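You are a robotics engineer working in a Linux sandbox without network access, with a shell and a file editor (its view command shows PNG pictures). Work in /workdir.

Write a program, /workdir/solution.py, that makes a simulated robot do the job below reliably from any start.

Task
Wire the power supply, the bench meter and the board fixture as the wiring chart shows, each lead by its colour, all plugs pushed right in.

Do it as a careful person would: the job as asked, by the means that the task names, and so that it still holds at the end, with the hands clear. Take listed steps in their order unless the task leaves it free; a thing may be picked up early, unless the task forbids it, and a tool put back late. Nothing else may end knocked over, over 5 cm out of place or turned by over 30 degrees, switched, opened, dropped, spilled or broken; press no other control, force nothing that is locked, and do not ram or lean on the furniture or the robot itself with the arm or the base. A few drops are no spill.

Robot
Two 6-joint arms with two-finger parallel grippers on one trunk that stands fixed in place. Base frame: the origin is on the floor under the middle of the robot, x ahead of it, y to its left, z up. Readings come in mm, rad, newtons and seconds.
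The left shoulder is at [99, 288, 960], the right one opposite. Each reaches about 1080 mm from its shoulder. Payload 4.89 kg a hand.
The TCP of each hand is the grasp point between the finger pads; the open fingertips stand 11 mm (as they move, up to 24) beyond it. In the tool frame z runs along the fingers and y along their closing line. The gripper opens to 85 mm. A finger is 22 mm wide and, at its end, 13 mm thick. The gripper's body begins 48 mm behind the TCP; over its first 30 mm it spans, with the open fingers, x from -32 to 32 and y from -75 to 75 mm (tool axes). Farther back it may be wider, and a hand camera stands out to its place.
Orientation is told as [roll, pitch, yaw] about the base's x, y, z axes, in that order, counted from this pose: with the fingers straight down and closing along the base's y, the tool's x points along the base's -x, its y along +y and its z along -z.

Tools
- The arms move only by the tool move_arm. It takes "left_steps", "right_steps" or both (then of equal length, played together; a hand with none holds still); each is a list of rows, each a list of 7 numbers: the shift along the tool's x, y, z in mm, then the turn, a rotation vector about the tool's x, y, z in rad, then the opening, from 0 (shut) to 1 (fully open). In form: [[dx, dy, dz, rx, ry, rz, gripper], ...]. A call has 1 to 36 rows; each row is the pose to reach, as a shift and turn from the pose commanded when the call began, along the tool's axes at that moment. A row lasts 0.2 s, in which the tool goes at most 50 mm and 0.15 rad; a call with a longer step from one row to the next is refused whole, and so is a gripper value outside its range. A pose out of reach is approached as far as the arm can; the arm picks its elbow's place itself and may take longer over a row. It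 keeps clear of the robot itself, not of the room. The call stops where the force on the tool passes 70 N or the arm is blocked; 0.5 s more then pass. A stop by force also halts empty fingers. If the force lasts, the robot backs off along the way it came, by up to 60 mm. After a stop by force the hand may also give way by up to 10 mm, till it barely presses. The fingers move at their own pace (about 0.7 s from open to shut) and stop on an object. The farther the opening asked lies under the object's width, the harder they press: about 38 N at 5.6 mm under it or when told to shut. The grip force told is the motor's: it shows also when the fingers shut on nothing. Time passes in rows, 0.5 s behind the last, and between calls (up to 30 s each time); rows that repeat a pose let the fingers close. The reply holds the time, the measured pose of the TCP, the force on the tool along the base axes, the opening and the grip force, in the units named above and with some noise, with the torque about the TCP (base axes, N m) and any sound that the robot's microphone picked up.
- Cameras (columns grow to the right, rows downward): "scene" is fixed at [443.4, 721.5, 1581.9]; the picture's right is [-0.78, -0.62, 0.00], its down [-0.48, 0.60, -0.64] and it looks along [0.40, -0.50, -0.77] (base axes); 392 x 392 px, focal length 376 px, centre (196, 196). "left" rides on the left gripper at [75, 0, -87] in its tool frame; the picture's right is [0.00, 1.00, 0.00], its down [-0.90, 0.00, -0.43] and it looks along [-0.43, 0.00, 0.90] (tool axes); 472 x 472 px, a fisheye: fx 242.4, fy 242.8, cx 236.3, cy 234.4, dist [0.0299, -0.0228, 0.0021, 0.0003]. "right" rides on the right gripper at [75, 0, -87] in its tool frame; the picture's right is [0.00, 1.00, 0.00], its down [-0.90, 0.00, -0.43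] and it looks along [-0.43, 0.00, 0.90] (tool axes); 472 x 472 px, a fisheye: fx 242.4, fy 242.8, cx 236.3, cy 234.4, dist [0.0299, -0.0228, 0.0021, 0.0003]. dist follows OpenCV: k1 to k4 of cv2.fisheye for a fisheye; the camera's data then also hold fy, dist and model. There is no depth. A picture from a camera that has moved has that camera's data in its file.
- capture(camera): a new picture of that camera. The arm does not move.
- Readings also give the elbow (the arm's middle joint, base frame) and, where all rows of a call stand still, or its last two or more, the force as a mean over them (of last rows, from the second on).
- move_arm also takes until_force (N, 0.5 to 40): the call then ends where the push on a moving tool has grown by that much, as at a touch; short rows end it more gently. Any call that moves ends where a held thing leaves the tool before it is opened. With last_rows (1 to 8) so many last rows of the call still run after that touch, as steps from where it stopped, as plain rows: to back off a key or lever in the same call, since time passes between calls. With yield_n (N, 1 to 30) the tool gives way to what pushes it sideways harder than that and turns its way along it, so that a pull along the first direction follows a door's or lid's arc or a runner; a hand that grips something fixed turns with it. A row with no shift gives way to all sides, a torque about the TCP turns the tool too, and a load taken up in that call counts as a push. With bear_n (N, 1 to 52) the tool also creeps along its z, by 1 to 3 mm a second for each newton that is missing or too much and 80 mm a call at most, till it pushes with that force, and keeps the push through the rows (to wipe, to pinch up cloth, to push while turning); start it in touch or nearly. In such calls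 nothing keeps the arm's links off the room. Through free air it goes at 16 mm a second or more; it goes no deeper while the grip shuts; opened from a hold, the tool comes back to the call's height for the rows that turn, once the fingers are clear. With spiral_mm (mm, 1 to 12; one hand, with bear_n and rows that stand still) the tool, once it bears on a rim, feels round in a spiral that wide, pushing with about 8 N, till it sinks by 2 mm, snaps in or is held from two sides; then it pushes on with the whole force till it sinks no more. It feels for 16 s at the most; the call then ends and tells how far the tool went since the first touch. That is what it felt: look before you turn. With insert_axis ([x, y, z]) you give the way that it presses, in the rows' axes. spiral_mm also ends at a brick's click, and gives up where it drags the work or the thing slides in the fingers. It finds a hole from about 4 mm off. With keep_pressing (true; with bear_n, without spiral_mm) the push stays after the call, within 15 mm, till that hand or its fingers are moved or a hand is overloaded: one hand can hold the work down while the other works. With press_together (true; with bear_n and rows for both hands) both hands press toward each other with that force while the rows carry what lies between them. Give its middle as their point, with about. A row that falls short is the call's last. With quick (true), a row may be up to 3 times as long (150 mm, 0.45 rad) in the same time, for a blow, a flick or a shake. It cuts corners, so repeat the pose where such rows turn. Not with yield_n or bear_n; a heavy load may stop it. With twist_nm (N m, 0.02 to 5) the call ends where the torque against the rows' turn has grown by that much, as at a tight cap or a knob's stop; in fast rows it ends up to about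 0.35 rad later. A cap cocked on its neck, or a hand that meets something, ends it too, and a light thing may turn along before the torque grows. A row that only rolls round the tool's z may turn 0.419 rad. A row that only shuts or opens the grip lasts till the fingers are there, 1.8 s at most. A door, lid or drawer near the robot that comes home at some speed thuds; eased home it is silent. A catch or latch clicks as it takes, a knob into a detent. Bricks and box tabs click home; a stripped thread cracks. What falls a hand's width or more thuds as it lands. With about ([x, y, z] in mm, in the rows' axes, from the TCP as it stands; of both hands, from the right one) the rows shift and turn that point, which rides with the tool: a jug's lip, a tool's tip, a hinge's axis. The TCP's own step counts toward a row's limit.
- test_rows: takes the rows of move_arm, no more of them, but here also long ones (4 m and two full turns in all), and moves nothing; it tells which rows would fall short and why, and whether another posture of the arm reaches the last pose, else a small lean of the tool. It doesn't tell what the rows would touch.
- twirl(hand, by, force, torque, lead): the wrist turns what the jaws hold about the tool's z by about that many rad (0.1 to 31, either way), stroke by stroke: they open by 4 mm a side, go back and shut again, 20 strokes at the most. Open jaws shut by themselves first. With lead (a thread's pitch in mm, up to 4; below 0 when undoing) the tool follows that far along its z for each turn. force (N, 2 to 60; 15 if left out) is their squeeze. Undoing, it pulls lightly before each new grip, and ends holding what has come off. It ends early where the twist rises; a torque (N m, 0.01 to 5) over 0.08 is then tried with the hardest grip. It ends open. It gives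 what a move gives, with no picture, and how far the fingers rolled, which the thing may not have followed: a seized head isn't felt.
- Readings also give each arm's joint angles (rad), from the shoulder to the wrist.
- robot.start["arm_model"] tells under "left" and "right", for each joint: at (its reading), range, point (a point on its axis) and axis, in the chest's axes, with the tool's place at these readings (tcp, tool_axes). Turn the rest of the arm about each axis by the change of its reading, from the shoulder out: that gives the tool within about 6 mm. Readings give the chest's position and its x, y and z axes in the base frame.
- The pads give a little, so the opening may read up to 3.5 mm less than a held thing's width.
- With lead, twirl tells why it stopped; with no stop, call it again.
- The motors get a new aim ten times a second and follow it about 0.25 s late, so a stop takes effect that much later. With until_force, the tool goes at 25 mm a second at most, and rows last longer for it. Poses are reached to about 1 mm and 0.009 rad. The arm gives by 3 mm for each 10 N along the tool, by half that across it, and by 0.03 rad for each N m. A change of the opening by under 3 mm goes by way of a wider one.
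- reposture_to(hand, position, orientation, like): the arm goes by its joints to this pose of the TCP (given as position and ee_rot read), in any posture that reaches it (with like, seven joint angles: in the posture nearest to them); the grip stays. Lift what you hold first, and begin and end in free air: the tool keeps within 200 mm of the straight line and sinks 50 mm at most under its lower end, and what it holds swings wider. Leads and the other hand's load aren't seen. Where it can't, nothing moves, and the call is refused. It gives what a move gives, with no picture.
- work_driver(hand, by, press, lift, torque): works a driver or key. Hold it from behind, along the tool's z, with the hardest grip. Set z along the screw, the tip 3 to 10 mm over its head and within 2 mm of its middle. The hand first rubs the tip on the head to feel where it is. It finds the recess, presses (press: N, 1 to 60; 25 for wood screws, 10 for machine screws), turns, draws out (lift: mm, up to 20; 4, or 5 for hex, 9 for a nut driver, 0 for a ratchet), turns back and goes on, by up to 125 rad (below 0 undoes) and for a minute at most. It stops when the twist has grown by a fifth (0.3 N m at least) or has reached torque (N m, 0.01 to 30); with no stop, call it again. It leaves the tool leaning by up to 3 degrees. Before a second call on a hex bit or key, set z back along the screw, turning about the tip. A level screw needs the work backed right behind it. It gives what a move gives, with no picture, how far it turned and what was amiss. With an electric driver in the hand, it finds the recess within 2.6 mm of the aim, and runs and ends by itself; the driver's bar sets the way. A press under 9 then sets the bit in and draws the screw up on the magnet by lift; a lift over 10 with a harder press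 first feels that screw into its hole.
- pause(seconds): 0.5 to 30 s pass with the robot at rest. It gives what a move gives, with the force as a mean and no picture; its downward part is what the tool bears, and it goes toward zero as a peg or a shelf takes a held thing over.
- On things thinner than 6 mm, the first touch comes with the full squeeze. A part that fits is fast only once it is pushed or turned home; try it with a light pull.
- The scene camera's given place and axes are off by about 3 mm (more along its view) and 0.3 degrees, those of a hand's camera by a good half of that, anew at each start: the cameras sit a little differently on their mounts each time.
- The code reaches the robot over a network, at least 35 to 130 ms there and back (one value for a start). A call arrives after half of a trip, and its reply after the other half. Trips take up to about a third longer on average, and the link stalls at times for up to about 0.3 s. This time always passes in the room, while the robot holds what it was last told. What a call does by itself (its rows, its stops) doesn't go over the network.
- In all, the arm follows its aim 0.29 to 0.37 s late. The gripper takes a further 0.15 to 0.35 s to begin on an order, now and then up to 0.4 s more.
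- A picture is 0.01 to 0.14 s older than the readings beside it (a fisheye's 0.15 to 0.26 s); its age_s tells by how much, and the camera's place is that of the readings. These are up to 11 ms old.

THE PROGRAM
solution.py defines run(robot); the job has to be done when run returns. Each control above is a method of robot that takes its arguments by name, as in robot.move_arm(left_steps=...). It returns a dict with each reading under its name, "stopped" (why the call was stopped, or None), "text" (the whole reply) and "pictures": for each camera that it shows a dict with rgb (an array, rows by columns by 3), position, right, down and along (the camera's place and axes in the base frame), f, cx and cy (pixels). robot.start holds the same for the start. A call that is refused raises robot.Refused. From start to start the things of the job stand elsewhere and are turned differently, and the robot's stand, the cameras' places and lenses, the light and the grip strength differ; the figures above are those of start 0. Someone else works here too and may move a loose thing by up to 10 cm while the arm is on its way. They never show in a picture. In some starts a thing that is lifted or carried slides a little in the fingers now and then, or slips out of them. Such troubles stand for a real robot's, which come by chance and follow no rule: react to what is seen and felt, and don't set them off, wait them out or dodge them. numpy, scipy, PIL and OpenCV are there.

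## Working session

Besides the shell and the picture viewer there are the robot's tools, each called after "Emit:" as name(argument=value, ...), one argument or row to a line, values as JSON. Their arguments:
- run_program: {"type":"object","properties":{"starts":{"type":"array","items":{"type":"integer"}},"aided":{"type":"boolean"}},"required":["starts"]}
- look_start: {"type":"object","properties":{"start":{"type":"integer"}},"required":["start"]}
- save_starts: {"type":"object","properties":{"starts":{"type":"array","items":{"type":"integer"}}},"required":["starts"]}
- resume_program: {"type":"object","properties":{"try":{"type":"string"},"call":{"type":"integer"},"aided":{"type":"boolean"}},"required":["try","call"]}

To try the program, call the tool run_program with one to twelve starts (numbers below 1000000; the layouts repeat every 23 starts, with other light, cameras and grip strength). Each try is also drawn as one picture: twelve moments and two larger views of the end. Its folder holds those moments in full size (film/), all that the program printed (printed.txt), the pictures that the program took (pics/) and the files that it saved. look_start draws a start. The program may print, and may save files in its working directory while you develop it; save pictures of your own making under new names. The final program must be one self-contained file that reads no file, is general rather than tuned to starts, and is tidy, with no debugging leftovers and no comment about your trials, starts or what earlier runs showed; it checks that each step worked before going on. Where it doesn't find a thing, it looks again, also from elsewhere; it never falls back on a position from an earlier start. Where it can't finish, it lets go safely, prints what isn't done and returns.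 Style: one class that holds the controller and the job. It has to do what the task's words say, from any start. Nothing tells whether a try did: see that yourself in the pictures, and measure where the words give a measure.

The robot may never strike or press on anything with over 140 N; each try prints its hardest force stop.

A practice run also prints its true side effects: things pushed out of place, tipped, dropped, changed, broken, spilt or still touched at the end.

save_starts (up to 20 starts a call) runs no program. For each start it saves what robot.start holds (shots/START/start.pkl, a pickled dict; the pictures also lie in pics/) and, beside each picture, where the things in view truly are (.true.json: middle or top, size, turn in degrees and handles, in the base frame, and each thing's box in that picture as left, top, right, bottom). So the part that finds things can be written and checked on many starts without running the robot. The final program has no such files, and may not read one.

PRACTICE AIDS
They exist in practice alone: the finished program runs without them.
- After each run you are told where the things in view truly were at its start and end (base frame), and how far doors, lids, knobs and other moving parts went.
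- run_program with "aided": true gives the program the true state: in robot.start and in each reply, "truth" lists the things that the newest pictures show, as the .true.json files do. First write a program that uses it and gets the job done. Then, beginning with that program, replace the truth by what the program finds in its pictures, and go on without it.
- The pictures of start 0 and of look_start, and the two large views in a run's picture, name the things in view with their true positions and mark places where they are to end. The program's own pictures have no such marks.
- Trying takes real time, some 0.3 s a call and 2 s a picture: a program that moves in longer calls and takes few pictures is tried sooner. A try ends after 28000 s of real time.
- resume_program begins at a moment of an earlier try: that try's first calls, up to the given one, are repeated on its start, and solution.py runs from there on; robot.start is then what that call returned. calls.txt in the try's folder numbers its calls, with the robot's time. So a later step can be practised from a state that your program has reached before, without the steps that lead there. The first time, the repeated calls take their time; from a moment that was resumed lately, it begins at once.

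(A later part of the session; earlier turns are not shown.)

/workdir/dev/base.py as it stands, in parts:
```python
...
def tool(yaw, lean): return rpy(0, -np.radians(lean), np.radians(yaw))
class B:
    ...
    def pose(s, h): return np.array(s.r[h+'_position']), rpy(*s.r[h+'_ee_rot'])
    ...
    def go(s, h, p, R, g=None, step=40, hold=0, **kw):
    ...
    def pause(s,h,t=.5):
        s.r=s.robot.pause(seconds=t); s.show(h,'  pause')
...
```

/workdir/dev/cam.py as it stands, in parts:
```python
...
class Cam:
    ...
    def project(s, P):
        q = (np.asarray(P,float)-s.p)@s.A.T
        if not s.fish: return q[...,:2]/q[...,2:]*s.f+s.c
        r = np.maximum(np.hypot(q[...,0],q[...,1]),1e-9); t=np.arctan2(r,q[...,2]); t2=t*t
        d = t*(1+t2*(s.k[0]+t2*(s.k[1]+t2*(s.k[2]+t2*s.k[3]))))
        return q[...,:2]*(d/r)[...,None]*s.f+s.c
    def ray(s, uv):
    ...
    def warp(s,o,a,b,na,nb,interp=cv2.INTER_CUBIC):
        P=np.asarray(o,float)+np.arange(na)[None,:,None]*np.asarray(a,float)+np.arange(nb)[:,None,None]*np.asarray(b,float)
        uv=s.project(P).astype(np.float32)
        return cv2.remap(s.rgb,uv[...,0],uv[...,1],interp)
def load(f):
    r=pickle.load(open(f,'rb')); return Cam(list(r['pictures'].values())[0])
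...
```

View /workdir/m1.png

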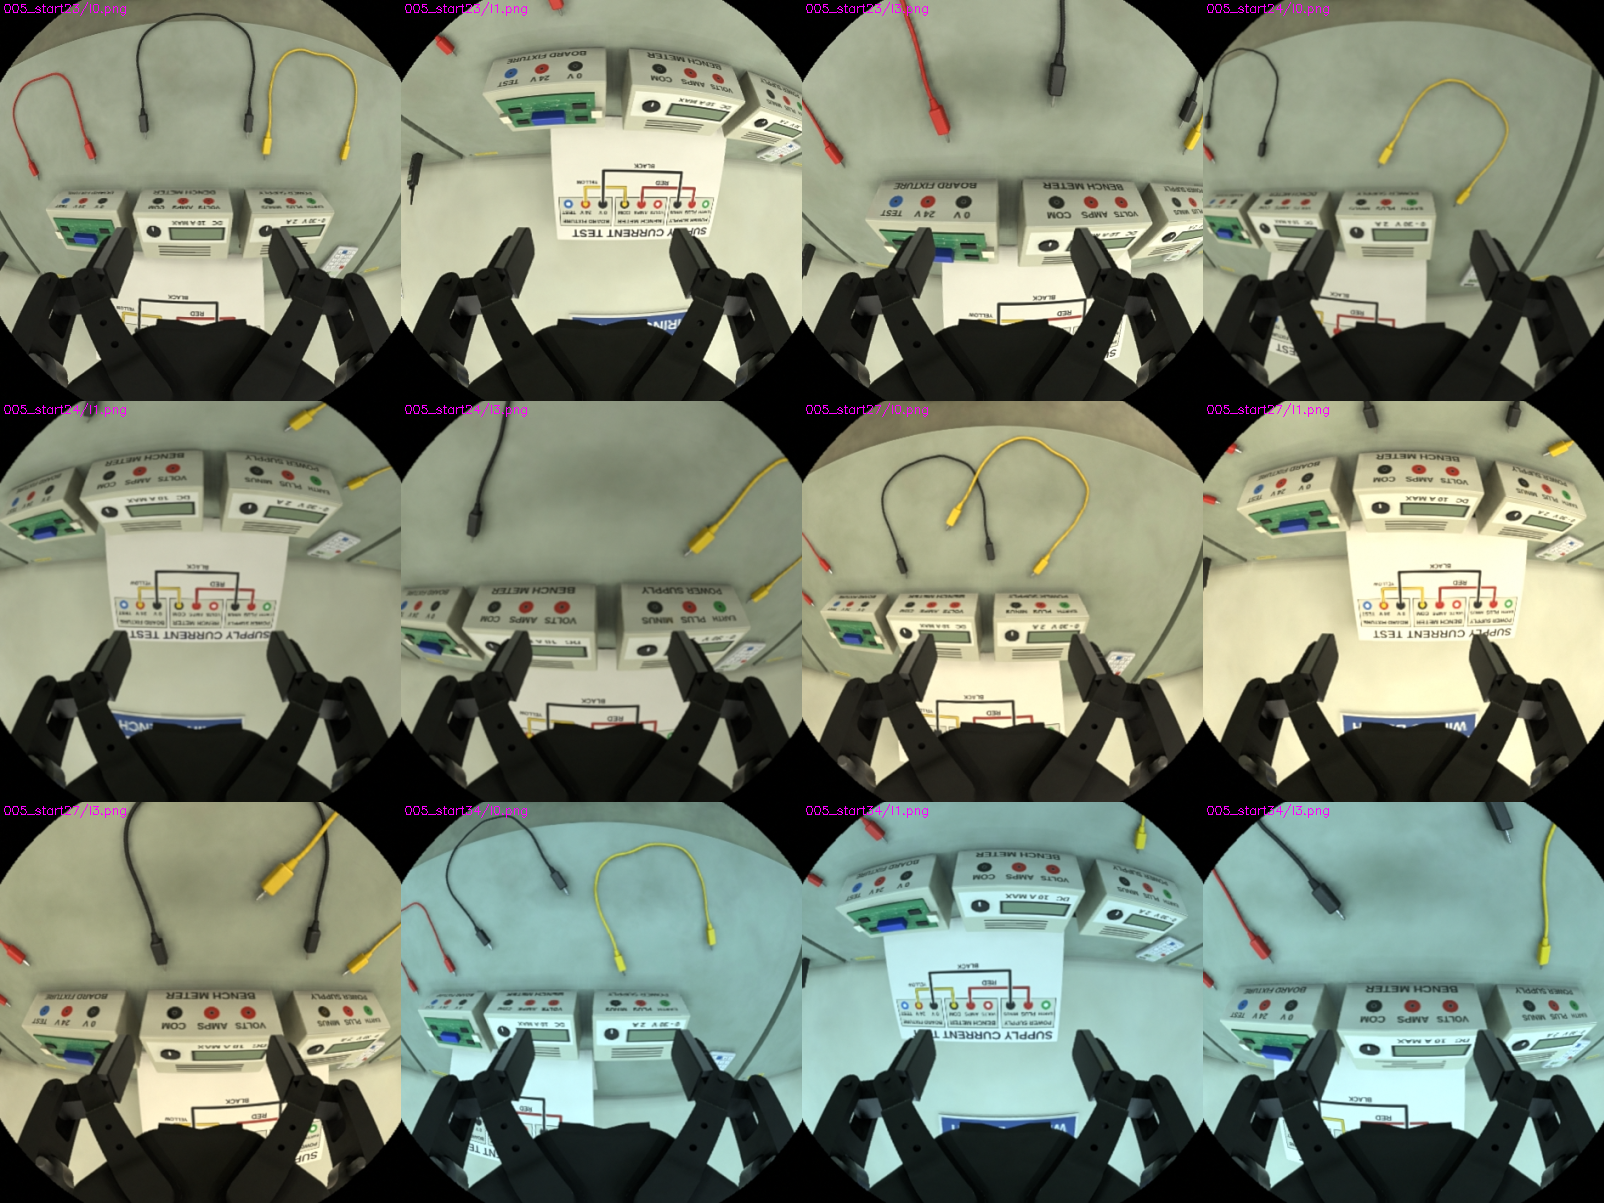

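Emit:
run_program(
  starts=[35,36,37,38,39,40,41,42,43,44,45],
  aided=true,
)

```text
start 35: the program ran to its end; ended at 27 s after 17 calls; force stops 0; side effects: none; picture: runs/006_start35/film.png
truly, at the start (base frame, mm): yellow test lead middle [727.0, 482.0, 743.0]; yellow test plug middle [858.0, 544.0, 746.0], turned -100.0 degrees; yellow test plug middle [827.0, 377.0, 746.0], turned -100.0 degrees; black test lead middle [618.0, 219.0, 742.0]; black test plug middle [757.0, 262.0, 746.0], turned -109.0 degrees; black test plug middle [702.0, 101.0, 746.0], turned -109.0 degrees; red test lead middle [698.0, -185.0, 743.0]; red test plug middle [751.0, -50.0, 746.0], turned -57.0 degrees; red test plug middle [843.0, -193.0, 746.0], turned -57.0 degrees
truly, at the end (base frame, mm): yellow test lead middle [727.0, 482.0, 743.0]; yellow test plug middle [858.0, 544.0, 746.0], turned -100.0 degrees; yellow test plug middle [827.0, 377.0, 746.0], turned -100.0 degrees; black test lead middle [618.0, 219.0, 742.0]; black test plug middle [757.0, 262.0, 746.0], turned -109.0 degrees; black test plug middle [702.0, 101.0, 746.0], turned -109.0 degrees; red test lead middle [698.0, -185.0, 743.0]; red test plug middle [751.0, -50.0, 746.0], turned -57.0 degrees; red test plug middle [843.0, -193.0, 746.0], turned -57.0 degrees; wiring chart middle [1155.0, 168.0, 873.0], turned -90.0 degrees

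start 36: the program ran to its end; ended at 25 s after 17 calls; force stops 0; side effects: none; picture: runs/006_start36/film.png
truly, at the start (base frame, mm): yellow test lead middle [628.0, 345.0, 742.0]; yellow test plug middle [741.0, 437.0, 746.0], turned -86.0 degrees; yellow test plug middle [751.0, 268.0, 746.0], turned -86.0 degrees; black test lead middle [646.0, 83.0, 743.0]; black test plug middle [781.0, 136.0, 746.0], turned -105.0 degrees; black test plug middle [738.0, -29.0, 746.0], turned -105.0 degrees; red test lead middle [754.0, -308.0, 743.0]; red test plug middle [815.0, -177.0, 746.0], turned -61.0 degrees; red test plug middle [898.0, -325.0, 746.0], turned -61.0 degrees
truly, at the end (base frame, mm): yellow test lead middle [628.0, 345.0, 742.0]; yellow test plug middle [741.0, 437.0, 746.0], turned -86.0 degrees; yellow test plug middle [751.0, 268.0, 746.0], turned -86.0 degrees; black test lead middle [646.0, 83.0, 743.0]; black test plug middle [781.0, 136.0, 746.0], turned -105.0 degrees; black test plug middle [738.0, -29.0, 746.0], turned -105.0 degrees; red test lead middle [754.0, -308.0, 743.0]; red test plug middle [815.0, -177.0, 746.0], turned -61.0 degrees; red test plug middle [898.0, -325.0, 746.0], turned -61.0 degrees; wiring chart middle [1161.0, 28.0, 873.0], turned -88.0 degrees

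start 37: the program ran to its end; ended at 25 s after 17 calls; force stops 0; side effects: none; picture: runs/006_start37/film.png
truly, at the start (base frame, mm): yellow test lead middle [622.0, 326.0, 742.0]; yellow test plug middle [715.0, 434.0, 746.0], turned -75.0 degrees; yellow test plug middle [758.0, 270.0, 747.0], turned -78.0 degrees; black test lead middle [674.0, 185.0, 744.0]; black test plug middle [817.0, 212.0, 746.0], turned -116.0 degrees; black test plug middle [745.0, 58.0, 746.0], turned -116.0 degrees; red test lead middle [671.0, 33.0, 743.0]; red test plug middle [816.0, 40.0, 746.0], turned -123.0 degrees; red test plug middle [724.0, -102.0, 746.0], turned -123.0 degrees
truly, at the end (base frame, mm): yellow test lead middle [622.0, 326.0, 742.0]; yellow test plug middle [715.0, 434.0, 746.0], turned -75.0 degrees; yellow test plug middle [758.0, 270.0, 747.0], turned -78.0 degrees; black test lead middle [674.0, 185.0, 744.0]; black test plug middle [817.0, 212.0, 746.0], turned -116.0 degrees; black test plug middle [745.0, 58.0, 746.0], turned -116.0 degrees; red test lead middle [671.0, 33.0, 743.0]; red test plug middle [816.0, 40.0, 746.0], turned -123.0 degrees; red test plug middle [724.0, -102.0, 746.0], turned -123.0 degrees; wiring chart middle [1171.0, 85.0, 873.0], turned -91.0 degrees

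start 38: the program ran to its end; ended at 26 s after 17 calls; force stops 0; side effects: none; picture: runs/006_start38/film.png
truly, at the start (base frame, mm): yellow test lead middle [625.0, 425.0, 742.0]; yellow test plug middle [750.0, 499.0, 746.0], turned -95.0 degrees; yellow test plug middle [734.0, 330.0, 746.0], turned -95.0 degrees; black test lead middle [636.0, 188.0, 742.0]; black test plug middle [778.0, 222.0, 746.0], turned -112.0 degrees; black test plug middle [713.0, 65.0, 746.0], turned -112.0 degrees; red test lead middle [717.0, -50.0, 743.0]; red test plug middle [837.0, 32.0, 746.0], turned -91.0 degrees; red test plug middle [833.0, -137.0, 746.0], turned -91.0 degrees
truly, at the end (base frame, mm): yellow test lead middle [625.0, 425.0, 742.0]; yellow test plug middle [750.0, 499.0, 746.0], turned -95.0 degrees; yellow test plug middle [734.0, 330.0, 746.0], turned -95.0 degrees; black test lead middle [636.0, 188.0, 742.0]; black test plug middle [778.0, 222.0, 746.0], turned -112.0 degrees; black test plug middle [713.0, 65.0, 746.0], turned -112.0 degrees; red test lead middle [717.0, -50.0, 743.0]; red test plug middle [837.0, 32.0, 746.0], turned -91.0 degrees; red test plug middle [833.0, -137.0, 746.0], turned -91.0 degrees

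start 39: the program ran to its end; ended at 25 s after 17 calls; force stops 0; side effects: none; picture: runs/006_start39/film.png
truly, at the start (base frame, mm): yellow test lead middle [687.0, 443.0, 743.0]; yellow test plug middle [828.0, 479.0, 746.0], turned -111.0 degrees; yellow test plug middle [766.0, 321.0, 746.0], turned -111.0 degrees; black test lead middle [699.0, 52.0, 744.0]; black test plug middle [801.0, 155.0, 746.0], turned -81.0 degrees; black test plug middle [829.0, -13.0, 746.0], turned -81.0 degrees; red test lead middle [705.0, -73.0, 743.0]; red test plug middle [805.0, 32.0, 746.0], turned -79.0 degrees; red test plug middle [837.0, -135.0, 746.0], turned -79.0 degrees
truly, at the end (base frame, mm): yellow test lead middle [687.0, 443.0, 743.0]; yellow test plug middle [828.0, 479.0, 746.0], turned -111.0 degrees; yellow test plug middle [766.0, 321.0, 746.0], turned -111.0 degrees; black test lead middle [699.0, 52.0, 744.0]; black test plug middle [801.0, 155.0, 746.0], turned -81.0 degrees; black test plug middle [829.0, -13.0, 746.0], turned -81.0 degrees; red test lead middle [705.0, -73.0, 743.0]; red test plug middle [805.0, 32.0, 746.0], turned -79.0 degrees; red test plug middle [837.0, -135.0, 746.0], turned -79.0 degrees

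start 40: the program ran to its end; ended at 25 s after 17 calls; force stops 0; side effects: none; picture: runs/006_start40/film.png
truly, at the start (base frame, mm): yellow test lead middle [667.0, 300.0, 743.0]; yellow test plug middle [807.0, 340.0, 746.0], turned -110.0 degrees; yellow test plug middle [749.0, 180.0, 746.0], turned -110.0 degrees; black test lead middle [626.0, 57.0, 742.0]; black test plug middle [771.0, 66.0, 746.0], turned -122.0 degrees; black test plug middle [681.0, -78.0, 746.0], turned -122.0 degrees; red test lead middle [689.0, -221.0, 743.0]; red test plug middle [773.0, -102.0, 746.0], turned -71.0 degrees; red test plug middle [828.0, -263.0, 746.0], turned -71.0 degrees
truly, at the end (base frame, mm): yellow test lead middle [667.0, 300.0, 743.0]; yellow test plug middle [807.0, 340.0, 746.0], turned -110.0 degrees; yellow test plug middle [749.0, 180.0, 746.0], turned -110.0 degrees; black test lead middle [626.0, 57.0, 742.0]; black test plug middle [771.0, 66.0, 746.0], turned -122.0 degrees; black test plug middle [681.0, -78.0, 746.0], turned -122.0 degrees; red test lead middle [689.0, -221.0, 743.0]; red test plug middle [773.0, -102.0, 746.0], turned -71.0 degrees; red test plug middle [828.0, -263.0, 746.0], turned -71.0 degrees; wiring chart middle [1160.0, -49.0, 873.0], turned -90.0 degrees
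r1 short 4.968903299521917

start 41: the program ran to its end; ended at 24 s after 17 calls; force stops 0; side effects: none; picture: runs/006_start41/film.png
truly, at the start (base frame, mm): yellow test lead middle [708.0, 460.0, 743.0]; yellow test plug middle [853.0, 454.0, 746.0], turned -128.0 degrees; yellow test plug middle [747.0, 320.0, 746.0], turned -128.0 degrees; black test lead middle [706.0, 121.0, 743.0]; black test plug middle [821.0, 209.0, 746.0], turned -88.0 degrees; black test plug middle [826.0, 39.0, 746.0], turned -88.0 degrees; red test lead middle [692.0, -206.0, 743.0]; red test plug middle [767.0, -81.0, 746.0], turned -67.0 degrees; red test plug middle [834.0, -237.0, 746.0], turned -67.0 degrees
truly, at the end (base frame, mm): yellow test lead middle [708.0, 460.0, 743.0]; yellow test plug middle [853.0, 454.0, 746.0], turned -128.0 degrees; yellow test plug middle [747.0, 320.0, 746.0], turned -128.0 degrees; black test lead middle [706.0, 121.0, 743.0]; black test plug middle [821.0, 209.0, 746.0], turned -88.0 degrees; black test plug middle [826.0, 39.0, 746.0], turned -88.0 degrees; red test lead middle [692.0, -206.0, 743.0]; red test plug middle [767.0, -81.0, 746.0], turned -67.0 degrees; red test plug middle [834.0, -237.0, 746.0], turned -67.0 degrees; wiring chart middle [1159.0, 124.0, 873.0], turned -89.0 degrees

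start 42: the program ran to its end; ended at 25 s after 17 calls; force stops 0; side effects: none; picture: runs/006_start42/film.png
truly, at the start (base frame, mm): yellow test lead middle [586.0, 179.0, 735.0]; yellow test plug middle [638.0, 315.0, 746.0], turned -57.0 degrees; yellow test plug middle [730.0, 172.0, 746.0], turned -57.0 degrees; black test lead middle [709.0, -62.0, 743.0]; black test plug middle [828.0, 23.0, 746.0], turned -91.0 degrees; black test plug middle [823.0, -148.0, 746.0], turned -88.0 degrees; red test lead middle [698.0, -130.0, 744.0]; red test plug middle [834.0, -67.0, 746.0], turned -99.0 degrees; red test plug middle [794.0, -232.0, 746.0], turned -97.0 degrees
truly, at the end (base frame, mm): yellow test lead middle [586.0, 179.0, 735.0]; yellow test plug middle [638.0, 315.0, 746.0], turned -57.0 degrees; yellow test plug middle [730.0, 172.0, 746.0], turned -57.0 degrees; black test lead middle [709.0, -62.0, 743.0]; black test plug middle [828.0, 23.0, 746.0], turned -91.0 degrees; black test plug middle [823.0, -148.0, 746.0], turned -88.0 degrees; red test lead middle [698.0, -130.0, 744.0]; red test plug middle [834.0, -67.0, 746.0], turned -99.0 degrees; red test plug middle [794.0, -232.0, 746.0], turned -97.0 degrees; wiring chart middle [1158.0, -24.0, 873.0], turned -86.0 degrees

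start 43: the program ran to its end; ended at 25 s after 17 calls; force stops 0; side effects: none; picture: runs/006_start43/film.png
truly, at the start (base frame, mm): yellow test lead middle [584.0, 348.0, 737.0]; yellow test plug middle [663.0, 470.0, 746.0], turned -69.0 degrees; yellow test plug middle [724.0, 311.0, 746.0], turned -69.0 degrees; black test lead middle [634.0, 120.0, 743.0]; black test plug middle [774.0, 166.0, 746.0], turned -108.0 degrees; black test plug middle [716.0, -2.0, 747.0], turned -110.0 degrees; red test lead middle [674.0, -14.0, 743.0]; red test plug middle [814.0, 24.0, 746.0], turned -111.0 degrees; red test plug middle [754.0, -135.0, 746.0], turned -111.0 degrees
truly, at the end (base frame, mm): yellow test lead middle [584.0, 348.0, 737.0]; yellow test plug middle [663.0, 470.0, 746.0], turned -69.0 degrees; yellow test plug middle [724.0, 311.0, 746.0], turned -69.0 degrees; black test lead middle [634.0, 120.0, 743.0]; black test plug middle [774.0, 166.0, 746.0], turned -108.0 degrees; black test plug middle [716.0, -2.0, 747.0], turned -110.0 degrees; red test lead middle [674.0, -14.0, 743.0]; red test plug middle [814.0, 24.0, 746.0], turned -111.0 degrees; red test plug middle [754.0, -135.0, 746.0], turned -111.0 degrees; wiring chart middle [1149.0, 164.0, 873.0], turned -90.0 degrees

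start 44: the program ran to its end; ended at 25 s after 17 calls; force stops 0; side effects: none; picture: runs/006_start44/film.png
truly, at the start (base frame, mm): yellow test lead middle [656.0, 377.0, 743.0]; yellow test plug middle [767.0, 471.0, 746.0], turned -85.0 degrees; yellow test plug middle [780.0, 302.0, 746.0], turned -85.0 degrees; black test lead middle [669.0, 90.0, 743.0]; black test plug middle [748.0, 212.0, 746.0], turned -69.0 degrees; black test plug middle [810.0, 53.0, 746.0], turned -69.0 degrees; red test lead middle [726.0, -173.0, 743.0]; red test plug middle [828.0, -69.0, 746.0], turned -80.0 degrees; red test plug middle [856.0, -237.0, 746.0], turned -80.0 degrees
truly, at the end (base frame, mm): yellow test lead middle [656.0, 377.0, 743.0]; yellow test plug middle [767.0, 471.0, 746.0], turned -85.0 degrees; yellow test plug middle [780.0, 302.0, 746.0], turned -85.0 degrees; black test lead middle [669.0, 90.0, 743.0]; black test plug middle [748.0, 212.0, 746.0], turned -69.0 degrees; black test plug middle [810.0, 53.0, 746.0], turned -69.0 degrees; red test lead middle [726.0, -173.0, 743.0]; red test plug middle [828.0, -69.0, 746.0], turned -80.0 degrees; red test plug middle [856.0, -237.0, 746.0], turned -80.0 degrees; wiring chart middle [1163.0, 97.0, 873.0], turned -89.0 degrees
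l0 short 4.356604182158387
l2 short 4.017461885320137

start 45: the program ran to its end; ended at 26 s after 17 calls; force stops 0; side effects: none; picture: runs/006_start45/film.png
truly, at the start (base frame, mm): yellow test lead middle [683.0, 331.0, 743.0]; yellow test plug middle [785.0, 435.0, 746.0], turned -80.0 degrees; yellow test plug middle [814.0, 268.0, 746.0], turned -80.0 degrees; black test lead middle [700.0, 147.0, 743.0]; black test plug middle [833.0, 206.0, 746.0], turned -102.0 degrees; black test plug middle [797.0, 39.0, 746.0], turned -102.0 degrees; red test lead middle [736.0, -233.0, 743.0]; red test plug middle [796.0, -100.0, 746.0], turned -60.0 degrees; red test plug middle [880.0, -248.0, 746.0], turned -60.0 degrees
truly, at the end (base frame, mm): yellow test lead middle [683.0, 331.0, 743.0]; yellow test plug middle [785.0, 435.0, 746.0], turned -80.0 degrees; yellow test plug middle [814.0, 268.0, 746.0], turned -80.0 degrees; black test lead middle [700.0, 147.0, 743.0]; black test plug middle [833.0, 206.0, 746.0], turned -102.0 degrees; black test plug middle [797.0, 39.0, 746.0], turned -102.0 degrees; red test lead middle [736.0, -233.0, 743.0]; red test plug middle [796.0, -100.0, 746.0], turned -60.0 degrees; red test plug middle [880.0, -248.0, 746.0], turned -60.0 degrees; wiring chart middle [1153.0, 132.0, 873.0], turned -86.0 degrees
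```

```bash
cd /workdir; python3 - <<'EOF'
import sys,glob;sys.path.insert(0,'dev')
from cam import *
ims=[]
for d in sorted(glob.glob('runs/00[56]_start*'),key=lambda s:int(s.split('start')[1])):
    out=[]
    for n,y0 in (('l0',640),('r0',120)):
        c=load(d+f'/{n}.pkl'); out.append(c.warp([1010,y0,748],[0,-2.6,0],[-2.6,0,0],200,175))
    im=np.hstack(out); cv2.putText(im,str(int(d.split('start')[1])%23),(3,170),0,.5,(255,0,255),1); ims.append(im)
ims.append(ims[0]*0)
cv2.imwrite('m1.png',np.vstack([np.hstack(ims[r:r+4]) for r in range(0,24,4)])[:,:,::-1])
EOF
```

```text
(no output)
```

View /workdir/m1.png

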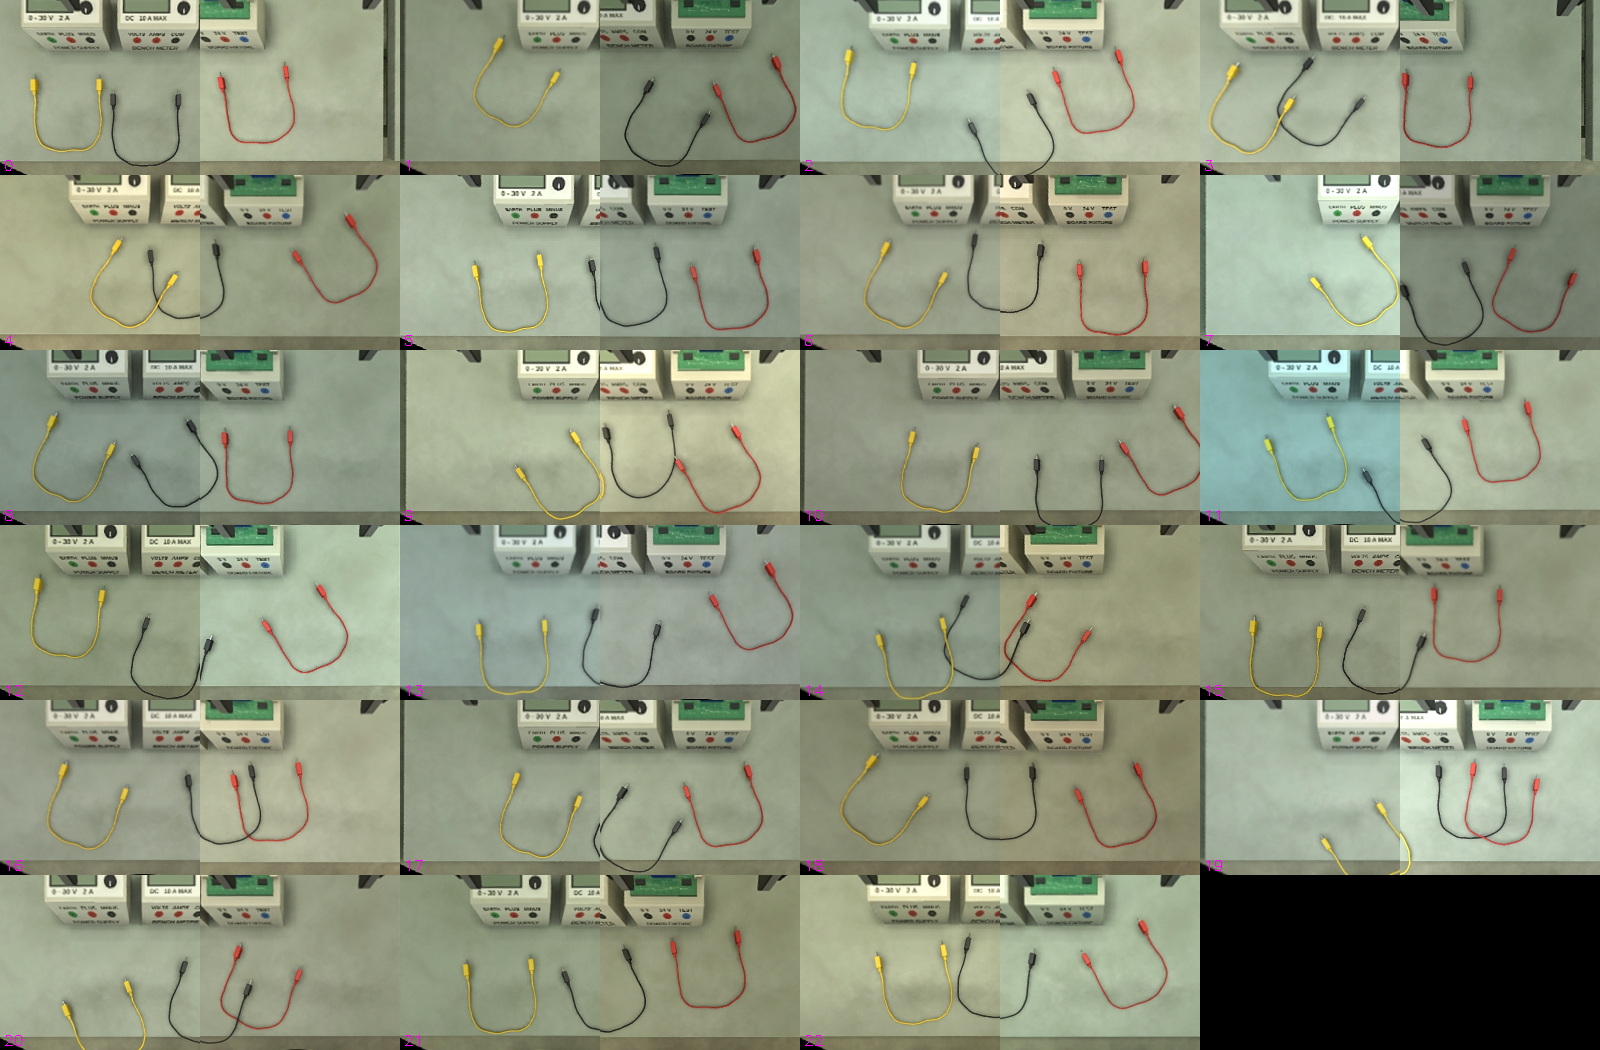

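```bash
cd /workdir; cat > dev/vis0.py <<'EOF'
import sys,glob;sys.path.insert(0,'dev')
from cam import *
from scipy.optimize import least_squares
from scipy.spatial.transform import Rotation as Rot
np.set_printoptions(suppress=True,linewidth=200,precision=2)
def balanced(c):
    rgb=c.rgb.astype(np.float32); sub=rgb[40:240,90:380].reshape(-1,3)
    return (rgb+4)/(np.median(sub,0)+4)
def blobs(c):
    n=balanced(c); r,g,b=np.log(n).transpose(2,0,1)
    v=n.max(2); bg=cv2.morphologyEx(v,cv2.MORPH_CLOSE,np.ones((35,35),np.uint8))
    M=dict(red=r-np.maximum(g,b)>.4,green=g-np.maximum(r,b)>.2,blue=b-np.maximum(r,g)>.22)
    M['black']=(v<.5*bg)&~(M['red']|M['green']|M['blue'])
    out=[]
    for k,m in M.items():
        cs,_=cv2.findContours(m.astype(np.uint8),cv2.RETR_LIST,cv2.CHAIN_APPROX_NONE)
        for q in cs:
            h=cv2.convexHull(q); mo=cv2.moments(h)
            if 10<mo['m00']<1500 and cv2.contourArea(q)>.6*mo['m00']:
                out.append((k,c.ray([mo['m10']/mo['m00'],mo['m01']/mo['m00']]),c.ray(h[:,0])))
    return out
PAN={'supply':('green','red','black'),'meter':('red','red','black'),'fixture':('black','red','blue')}
def triples(c):
    B=[b for b in blobs(c) if b[1][2]<-.2]; res={}
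    for name,(a,m,z) in PAN.items():
        best=None
        for A in B:
            if A[0]!=a: continue
            for Z in B:
                if Z[0]!=z or Z is A: continue
                pa,pz=A[1]/-A[1][2],Z[1]/-Z[1][2]; d=pa-pz; s=90/np.linalg.norm(d)
                if d[1]*s<80 or not 60<s<500: continue
                for Mi in B:
                    if Mi[0]!=m: continue
                    pm=Mi[1]/-Mi[1][2]; e=np.linalg.norm(pm-(pa+pz)/2)*s
                    if e>4: continue
                    yaw=np.arctan2(-d[0],d[1]); n=np.array([np.cos(yaw),np.sin(yaw),0]); P=c.p+pm*s
                    err=e
                    for b in (A,Mi,Z):
                        Q=c.p+b[2]*(((P-c.p)@n)/(b[2]@n))[:,None]; C=c.p+b[1]/-b[1][2]*s
                        rr=np.linalg.norm(Q-C,axis=1); err+=np.abs(rr-8.8).mean()
                    if err<9 and (best is None or err<best[0]): best=(err,np.r_[P,yaw])
        if best: res[name]=best
    return res
def centre(c,P,yaw):
    k=.4;N=81; a=np.array([-np.sin(yaw),np.cos(yaw),0])*k; b=np.array([0,0,k])
    im=c.warp(P-(a+b)*(N//2),a,b,N,N).astype(np.float32)
    yy,xx=np.mgrid[:N,:N]-N//2; o=np.zeros(2)
    w=np.percentile(im.reshape(-1,3),75,axis=0); ink=(im/w).min(2)
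    ang=np.linspace(0,2*np.pi,48,endpoint=False); U=np.c_[np.cos(ang),np.sin(ang)]; rs=np.arange(6,12.6,.25)
    for it in range(4):
        G=((o+U[:,None]*rs[None,:,None])/k+N//2).astype(np.float32)
        pr=cv2.remap(ink,G[...,0],G[...,1],cv2.INTER_LINEAR,borderMode=cv2.BORDER_REPLICATE)
        g=np.maximum(np.diff(pr,axis=1),0)**2; r=(g*(rs[1:]-.125)).sum(1)/(g.sum(1)+1e-9); 
        ok=g.sum(1)>.15*np.median(g.sum(1))
        sol=least_squares(lambda x:(U@x[:2]+x[2]-r)[ok],[0,0,9.5],loss='cauchy',f_scale=.4)
        o=o+sol.x[:2]
    return P+(a*o[0]+b*o[1])/k, sol.x[2], np.mean(np.abs(U@sol.x[:2]+sol.x[2]-r)<.7)
def sock(x,i,pitch=45): return x[:3]+np.array([-np.sin(x[3]),np.cos(x[3]),0])*pitch*(1-i)
if __name__=='__main__':
  for d in sorted(glob.glob('runs/00[56]_start*'),key=lambda s:int(s.split('start')[1])):
    obs=[];X={};miss=[]
    for n in ['l0','l1','l2','l3','l4','r0','r1']:
        c=load(d+f'/{n}.pkl'); T=triples(c); miss.append(''.join(k[0] for k in T))
        for k,(e,x) in T.items():
            if abs(x[2]-780)>25: print('  odd',n,k,e,x); continue
            X.setdefault(k,x)
            for i in range(3):
                P,r,q=centre(c,sock(x,i),x[3])
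                if q>.8: obs.append((n[0],k,i,c,c.project(P),r))
    K=list(X)
    def res(v,prior=1):
        out=[]
        for h,k,i,c,uv,r in obs:
            m=v[:6] if h=='l' else v[6:12]; j=K.index(k)
            q=c.A@(sock(v[15+4*j:19+4*j],i,v[12])-c.p); q=Rot.from_rotvec(m[3:]).apply(q-m[:3])
            out.append((c.project(c.p+q@c.A)+v[13]-uv)/.3)
        return np.r_[np.concatenate(out),v[:12]/np.tile([1.5,1.5,2.5,.003,.003,.003],2),(v[13]+.5)/.01,v[14]]
    s=least_squares(res,np.r_[np.zeros(12),45,0,0,np.concatenate([X[k] for k in K])],loss='soft_l1',x_scale='jac')
    v=s.x; print(d[-2:],miss,len(obs),'rms %.2f'%(np.sqrt(np.mean(s.fun[:2*len(obs)]**2))*.3),'pitch %.2f'%v[12],'r %.2f'%np.median([o[5] for o in obs]),v[:3],v[3:6]*1000,'z',v[17::4],'x',v[15::4].round(),'yaw',np.degrees(v[18::4]).round(1))
EOF
python3 dev/vis0.py
```

```text
23 ['smf', 'smf', 'smf', 'mf', 'm', 'f', 'mf'] 43 rms 0.16 pitch 44.94 r 9.50 [-0.23  0.17 -0.29] [4.57 0.84 1.36] z [780.53 781.1  780.64] x [886. 885. 885.] yaw [-0.1 -0.1 -0.1]
24 ['sm', 'smf', 'sm', 'smf', 's', 'smf', 'smf'] 48 rms 0.38 pitch 44.97 r 9.25 [-0.22  1.97 -0.35] [-3.58  5.96  0.05] z [781.74 782.08 782.72] x [885. 884. 882.] yaw [-0.2 -0.3 -0.1]
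25 ['smf', 'smf', 'sm', 'smf', 'sm', 'mf', 'mf'] 51 rms 0.29 pitch 45.03 r 9.25 [-2.58  2.57 -0.38] [-2.81 -1.79  5.45] z [780.89 780.52 780.79] x [884. 885. 886.] yaw [0.2 0.3 0.4]
26 ['smf', 'smf', 'smf', 'mf', 'm', 'mf', 'mf'] 46 rms 0.27 pitch 44.73 r 9.23 [-0.74  1.14  1.33] [9.02 0.61 0.02] z [785.98 784.5  784.39] x [885. 886. 886.] yaw [-0.1  0.1  0. ]
27 ['smf', 'smf', 'sm', 'smf', 'sm', 'mf', 'mf'] 51 rms 0.28 pitch 44.81 r 9.27 [-0.68 -3.34 -4.5 ] [-3.63  2.07 -0.39] z [780.6 780.8 781. ] x [884. 883. 883.] yaw [-0.2 -0.2 -0. ]
28 ['sm', 'smf', 'sm', 'smf', 's', 'mf', 'mf'] 44 rms 0.27 pitch 45.11 r 9.52 [-1.51 -0.25 -3.34] [ 5.53 -2.4   3.71] z [780.57 780.47 780.61] x [885. 886. 886.] yaw [0.2 0.1 0.2]
29 ['sm', 'smf', 'sm', 'smf', 's', 'mf', 'mf'] 45 rms 0.32 pitch 45.20 r 9.14 [ 0.63 -3.48 -5.05] [0.27 1.64 0.43] z [777.53 777.82 778.35] x [885. 886. 885.] yaw [0.1 0.  0.1]
30 ['sm', 'smf', 'sm', 'smf', 's', 'mf', 'smf'] 45 rms 0.18 pitch 44.87 r 9.38 [-0.24 -2.58 -1.44] [-0.9  -1.5  -3.49] z [781.29 780.82 779.69] x [884. 884. 884.] yaw [-0.2 -0.3 -0.2]
31 ['smf', 'smf', 'sm', 'smf', 'sm', 'f', 'mf'] 48 rms 0.24 pitch 44.88 r 9.47 [-1.13  2.66 -1.21] [-1.43 -5.8  -2.56] z [785.13 784.58 783.38] x [884. 885. 885.] yaw [-0.1 -0.1 -0. ]
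32 ['sm', 'smf', 'sm', 'smf', 's', 'mf', 'smf'] 45 rms 0.27 pitch 45.00 r 9.43 [ 4.05 -0.83 -0.66] [14.43 -0.54 -3.15] z [781.4  781.32 781.47] x [888. 888. 888.] yaw [-0.  -0.1  0.1]
33 ['sm', 'smf', 'sm', 'smf', 's', 'mf', 'smf'] 45 rms 0.21 pitch 44.75 r 9.42 [1.69 0.68 3.94] [0.87 0.75 3.76] z [779.17 779.76 780.09] x [886. 886. 886.] yaw [0.1 0.  0.2]
34 ['smf', 'smf', 'sm', 'smf', 'sm', 'mf', 'mf'] 51 rms 0.21 pitch 44.92 r 9.33 [-0.84  0.46  1.42] [-0.15 -0.35  0.95] z [780.14 780.31 779.78] x [886. 885. 886.] yaw [-0.   0.1  0.1]
35 ['smf', 'smf', 'sm', 'smf', 'sm', 'mf', 'mf'] 51 rms 0.20 pitch 45.21 r 9.51 [-1.47  0.67 -1.31] [-1.33  0.47  5.74] z [779.48 781.1  780.87] x [886. 886. 887.] yaw [0.2 0.3 0.3]
36 ['sm', 'smf', 'sm', 'smf', 'sm', 'mf', 'mf'] 48 rms 0.21 pitch 44.89 r 9.07 [2.32 1.02 0.65] [-2.32 -0.94  0.04] z [781.57 781.05 781.15] x [885. 885. 884.] yaw [-0.2 -0.1 -0. ]
37 ['sm', 'smf', 'sm', 'smf', 'sm', 'mf', 'mf'] 48 rms 0.24 pitch 45.05 r 9.21 [-2.29  1.78  0.46] [ 2.03  2.26 -0.01] z [782.03 781.41 781.11] x [885. 886. 887.] yaw [-0.1  0.1  0.2]
38 ['smf', 'smf', 'sm', 'smf', 'sm', 'f', 'mf'] 48 rms 0.29 pitch 44.88 r 9.52 [ 0.21 -0.61  6.76] [-7.16  2.11  3.36] z [779.55 780.78 780.96] x [885. 884. 885.] yaw [0.  0.2 0.2]
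39 ['smf', 'smf', 'sm', 'smf', 'sm', 'mf', 'mf'] 51 rms 0.17 pitch 45.05 r 9.22 [ 1.55  0.67 -0.77] [-0.4   0.71 -3.12] z [783.06 781.74 780.5 ] x [887. 887. 888.] yaw [-0.3 -0.  -0.1]
40 ['sm', 'smf', 'sm', 'smf', 's', 'smf', 'smf'] 50 rms 0.22 pitch 45.16 r 9.45 [-4.01  0.4   0.17] [ 0.3   0.32 -3.27] z [782.88 781.09 780.28] x [885. 886. 885.] yaw [-0.3 -0.3 -0.1]
41 ['smf', 'smf', 'sm', 'smf', 'sm', 'mf', 'mf'] 51 rms 0.18 pitch 44.81 r 9.22 [-1.34 -0.06 -0.04] [ 0.33 -0.97 -3.64] z [783.64 782.68 782.38] x [885. 885. 885.] yaw [-0.2 -0.2 -0.1]
42 ['sm', 'smf', 'sm', 'smf', 's', 'mf', 'smf'] 45 rms 0.27 pitch 45.10 r 9.22 [-1.09 -1.43 -2.64] [ 0.59  0.94 -0.18] z [780.29 780.39 780.74] x [885. 885. 884.] yaw [-0.1 -0.1  0.1]
43 ['smf', 'smf', 'sm', 'smf', 'sm', 'mf', 'mf'] 51 rms 0.29 pitch 44.89 r 9.40 [ 1.05 -1.56  5.  ] [ 2.63 -5.08 -0.55] z [780.29 779.78 779.32] x [885. 886. 887.] yaw [0.1 0.2 0.2]
44 ['smf', 'smf', 'sm', 'smf', 'sm', 'mf', 'mf'] 51 rms 0.27 pitch 44.93 r 9.41 [ 3.31 -2.43 -1.08] [ 6.05  0.51 -0.57] z [778.59 779.49 779.93] x [886. 885. 885.] yaw [0.2 0.1 0.1]
45 ['sm', 'smf', 'sm', 'smf', 'sm', 'mf', 'mf'] 48 rms 0.31 pitch 45.02 r 9.42 [1.63 1.91 2.65] [-5.1   1.72  0.76] z [782.23 781.88 781.89] x [886. 887. 887.] yaw [-0.   0.1  0.1]
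```

```bash
cd /workdir; python3 - <<'EOF'
import sys,glob;sys.path.insert(0,'dev')
from vis0 import *
Am=np.array([[0,1,0],[-.9026,0,-.4305],[-.4305,0,.9026]])
ims=[]
for d in sorted(glob.glob('runs/00[56]_start*'))[:8]:
    c=load(d+'/l1.pkl'); r=pickle.load(open(d+'/l1.pkl','rb')); rd=r['reading']
    R=Rot.from_euler('xyz',rd['left_ee_rot']).as_matrix()@np.diag([-1,1,-1.]); p=np.array(rd['left_position'])
    print(R.T@(c.p-p),(c.A@R).round(4).ravel(),c.f,c.c,c.k)
    im=cv2.resize(c.rgb[250:350,100:200],None,fx=4,fy=4,interpolation=cv2.INTER_CUBIC)
    for q in [(11,-42.5,11),(-11,-42.5,11),(11,-50,11),(11,-42.5,-26.5)]:
        uv=(c.project(p+R@np.array(q))-[100,250])*4; cv2.circle(im,tuple(uv.astype(int)),2,(255,0,0),-1)
    ims.append(im)
cv2.imwrite('m1.png',np.vstack([np.hstack(ims[:4]),np.hstack(ims[4:])])[:,:,::-1])
EOF
```

```text
[ 74.09   0.35 -86.72] [ 0.    1.    0.   -0.9   0.   -0.43 -0.43 -0.    0.9 ] [242.4 242.8] [236.3 234.4] [ 0.03 -0.02  0.    0.  ]
[ 74.97   0.19 -89.1 ] [-0.    1.    0.   -0.9   0.   -0.43 -0.43 -0.    0.9 ] [242.4 242.8] [236.3 234.4] [ 0.03 -0.02  0.    0.  ]
[ 74.08   0.34 -87.28] [-0.    1.    0.   -0.9  -0.   -0.43 -0.43 -0.    0.9 ] [242.4 242.8] [236.3 234.4] [ 0.03 -0.02  0.    0.  ]
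[ 73.86   1.26 -88.04] [-0.    1.    0.   -0.9  -0.   -0.43 -0.43 -0.    0.9 ] [242.4 242.8] [236.3 234.4] [ 0.03 -0.02  0.    0.  ]
[ 74.61  -0.58 -86.62] [ 0.    1.    0.   -0.9   0.   -0.43 -0.43  0.    0.9 ] [242.4 242.8] [236.3 234.4] [ 0.03 -0.02  0.    0.  ]
[ 75.08  -0.27 -86.46] [-0.    1.   -0.   -0.9  -0.   -0.43 -0.43  0.    0.9 ] [242.4 242.8] [236.3 234.4] [ 0.03 -0.02  0.    0.  ]
[ 73.98  -0.59 -86.56] [-0.    1.    0.   -0.9   0.   -0.43 -0.43 -0.    0.9 ] [242.4 242.8] [236.3 234.4] [ 0.03 -0.02  0.    0.  ]
[ 75.45  -1.08 -86.78] [-0.    1.   -0.   -0.9  -0.   -0.43 -0.43  0.    0.9 ] [242.4 242.8] [236.3 234.4] [ 0.03 -0.02  0.    0.  ]
```

View /workdir/m1.png

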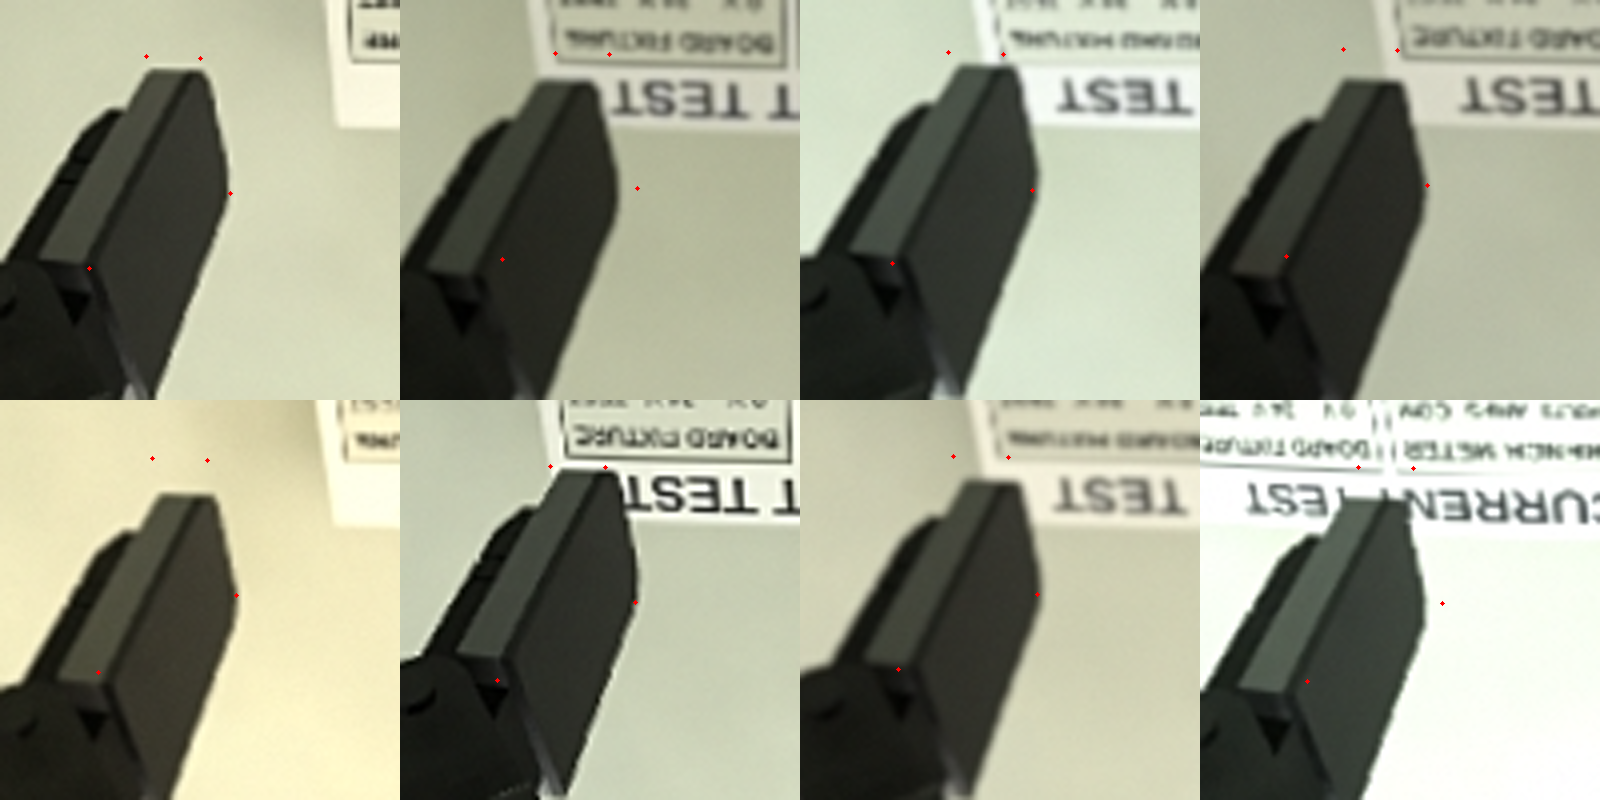

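```bash
cd /workdir; python3 - <<'EOF'
import sys,glob;sys.path.insert(0,'dev')
from vis0 import *
np.set_printoptions(precision=4)
def show(f,h='left'):
    c=load(f); r=pickle.load(open(f,'rb')); rd=r['reading']
    R=Rot.from_euler('xyz',rd[h+'_ee_rot']).as_matrix()@np.diag([-1,1,-1.]); p=np.array(rd[h+'_position'])
    print(f,(R.T@(c.p-p)).round(2),(c.A@R).round(4)[[0,0,1],[0,2,0]])
for i in range(0,12,2): show(f'runs/004_start0/b{i}.pkl')
for n in range(5): show(f'runs/005_start24/l{n}.pkl')
for i in range(5):
    s=pickle.load(open(f'shots/{i}/start.pkl','rb'))
    for h in ('left','right'):
        c=Cam(s['pictures'][h]);R=Rot.from_euler('xyz',s[h+'_ee_rot']).as_matrix()@np.diag([-1,1,-1.]); p=np.array(s[h+'_position'])
        print(i,h,(R.T@(c.p-p)).round(2),(c.A@R).round(4)[[0,0,1],[0,2,0]],c.f,c.c)
EOF
cat dev/base.py > solution.py; cat >> solution.py <<'EOF'
def run(robot):
    b = B(robot); L='left'; Rr='right'
    show=b.show; b.show=lambda *a: None
    def sync(h,p,R,**kw):
        b.cmd[h]=b.pose(h); b.go(h,p,R,**kw)
    def touch(h,x,y,yaw,lean,g=.33):
        R=tool(yaw,lean)
        sync(h,[x,y,860],R,g=g); sync(h,[x,y,775],R,hold=1)
        sync(h,[x,y,755],R,step=1.5,until_force=4); b.pause(h,.8)
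        p,Q=b.pose(h); F=np.array(b.r[h+'_wrist_force'])
        low=p[2]+min((Q@[a,c,24])[2] for a in (-11,11) for c in(-17,17))
        print(h,x,y,yaw,lean,'g',b.r[h+'_finger_gap'],'z',p[2],'F',F,'low %.1f'%low)
        sync(h,[x,y,860],R)
    sync(Rr,[520,-520,1080],tool(0,0))
    touch(L,830,640,0,10); touch(L,830,640,0,10,.15); touch(L,830,640,0,0); touch(L,830,640,0,20); touch(L,700,640,70,10); touch(L,790,270,0,10); touch(L,830,130,0,10)
    sync(L,[520,520,1080],tool(0,0))
    touch(Rr,790,-20,0,10); touch(Rr,790,-250,0,10)
EOF
```

```text
runs/004_start0/b0.pkl [ 76.22  -0.61 -87.29] [ 0.0015  0.0012 -0.9015]
runs/004_start0/b2.pkl [ 74.43  -0.9  -88.19] [-0.0006  0.0011 -0.9019]
runs/004_start0/b4.pkl [ 75.22  -0.4  -87.21] [ 0.0001  0.0002 -0.9018]
runs/004_start0/b6.pkl [ 74.7   -1.   -87.83] [ 0.0006  0.0016 -0.9023]
runs/004_start0/b8.pkl [ 75.39  -0.95 -86.5 ] [ 0.0005  0.0009 -0.9027]
runs/004_start0/b10.pkl [ 76.01   1.35 -88.18] [ 0.0009  0.0009 -0.9038]
runs/005_start24/l0.pkl [ 76.    -0.   -88.22] [-0.0009  0.0007 -0.9022]
runs/005_start24/l1.pkl [ 74.97   0.19 -89.1 ] [-0.0003  0.0006 -0.9032]
runs/005_start24/l2.pkl [ 76.13  -0.5  -88.43] [-0.0003 -0.0024 -0.9023]
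runs/005_start24/l3.pkl [ 76.49  -1.44 -87.17] [-0.0006  0.001  -0.9023]
runs/005_start24/l4.pkl [ 74.87   0.11 -87.91] [-0.0001  0.0001 -0.9016]
0 left [ 74.49   0.01 -86.03] [ 0.0004  0.0002 -0.9024] [242.4 242.8] [236.3 234.4]
0 right [ 74.79   0.31 -86.63] [-0.0015 -0.0019 -0.9023] [242.4 242.8] [236.3 234.4]
1 left [ 75.11   0.11 -87.88] [-0.0041  0.0022 -0.9027] [242.4 242.8] [236.3 234.4]
1 right [ 75.    -0.14 -87.1 ] [ 0.0013 -0.0009 -0.9019] [242.4 242.8] [236.3 234.4]
2 left [ 73.31   0.69 -87.57] [-0.0017 -0.0025 -0.9032] [242.4 242.8] [236.3 234.4]
2 right [ 74.78  -0.2  -88.35] [-0.0011  0.001  -0.9017] [242.4 242.8] [236.3 234.4]
3 left [ 74.11  -0.06 -87.17] [ 0.0004 -0.0004 -0.9031] [242.4 242.8] [236.3 234.4]
3 right [ 74.5    0.25 -85.8 ] [ 0.001  -0.0015 -0.9023] [242.4 242.8] [236.3 234.4]
4 left [ 76.7  -0.8 -88.4] [-0.0009  0.0004 -0.9025] [242.4 242.8] [236.3 234.4]
4 right [ 75.31   0.64 -87.98] [ 0.0008 -0.0006 -0.9028] [242.4 242.8] [236.3 234.4]
```

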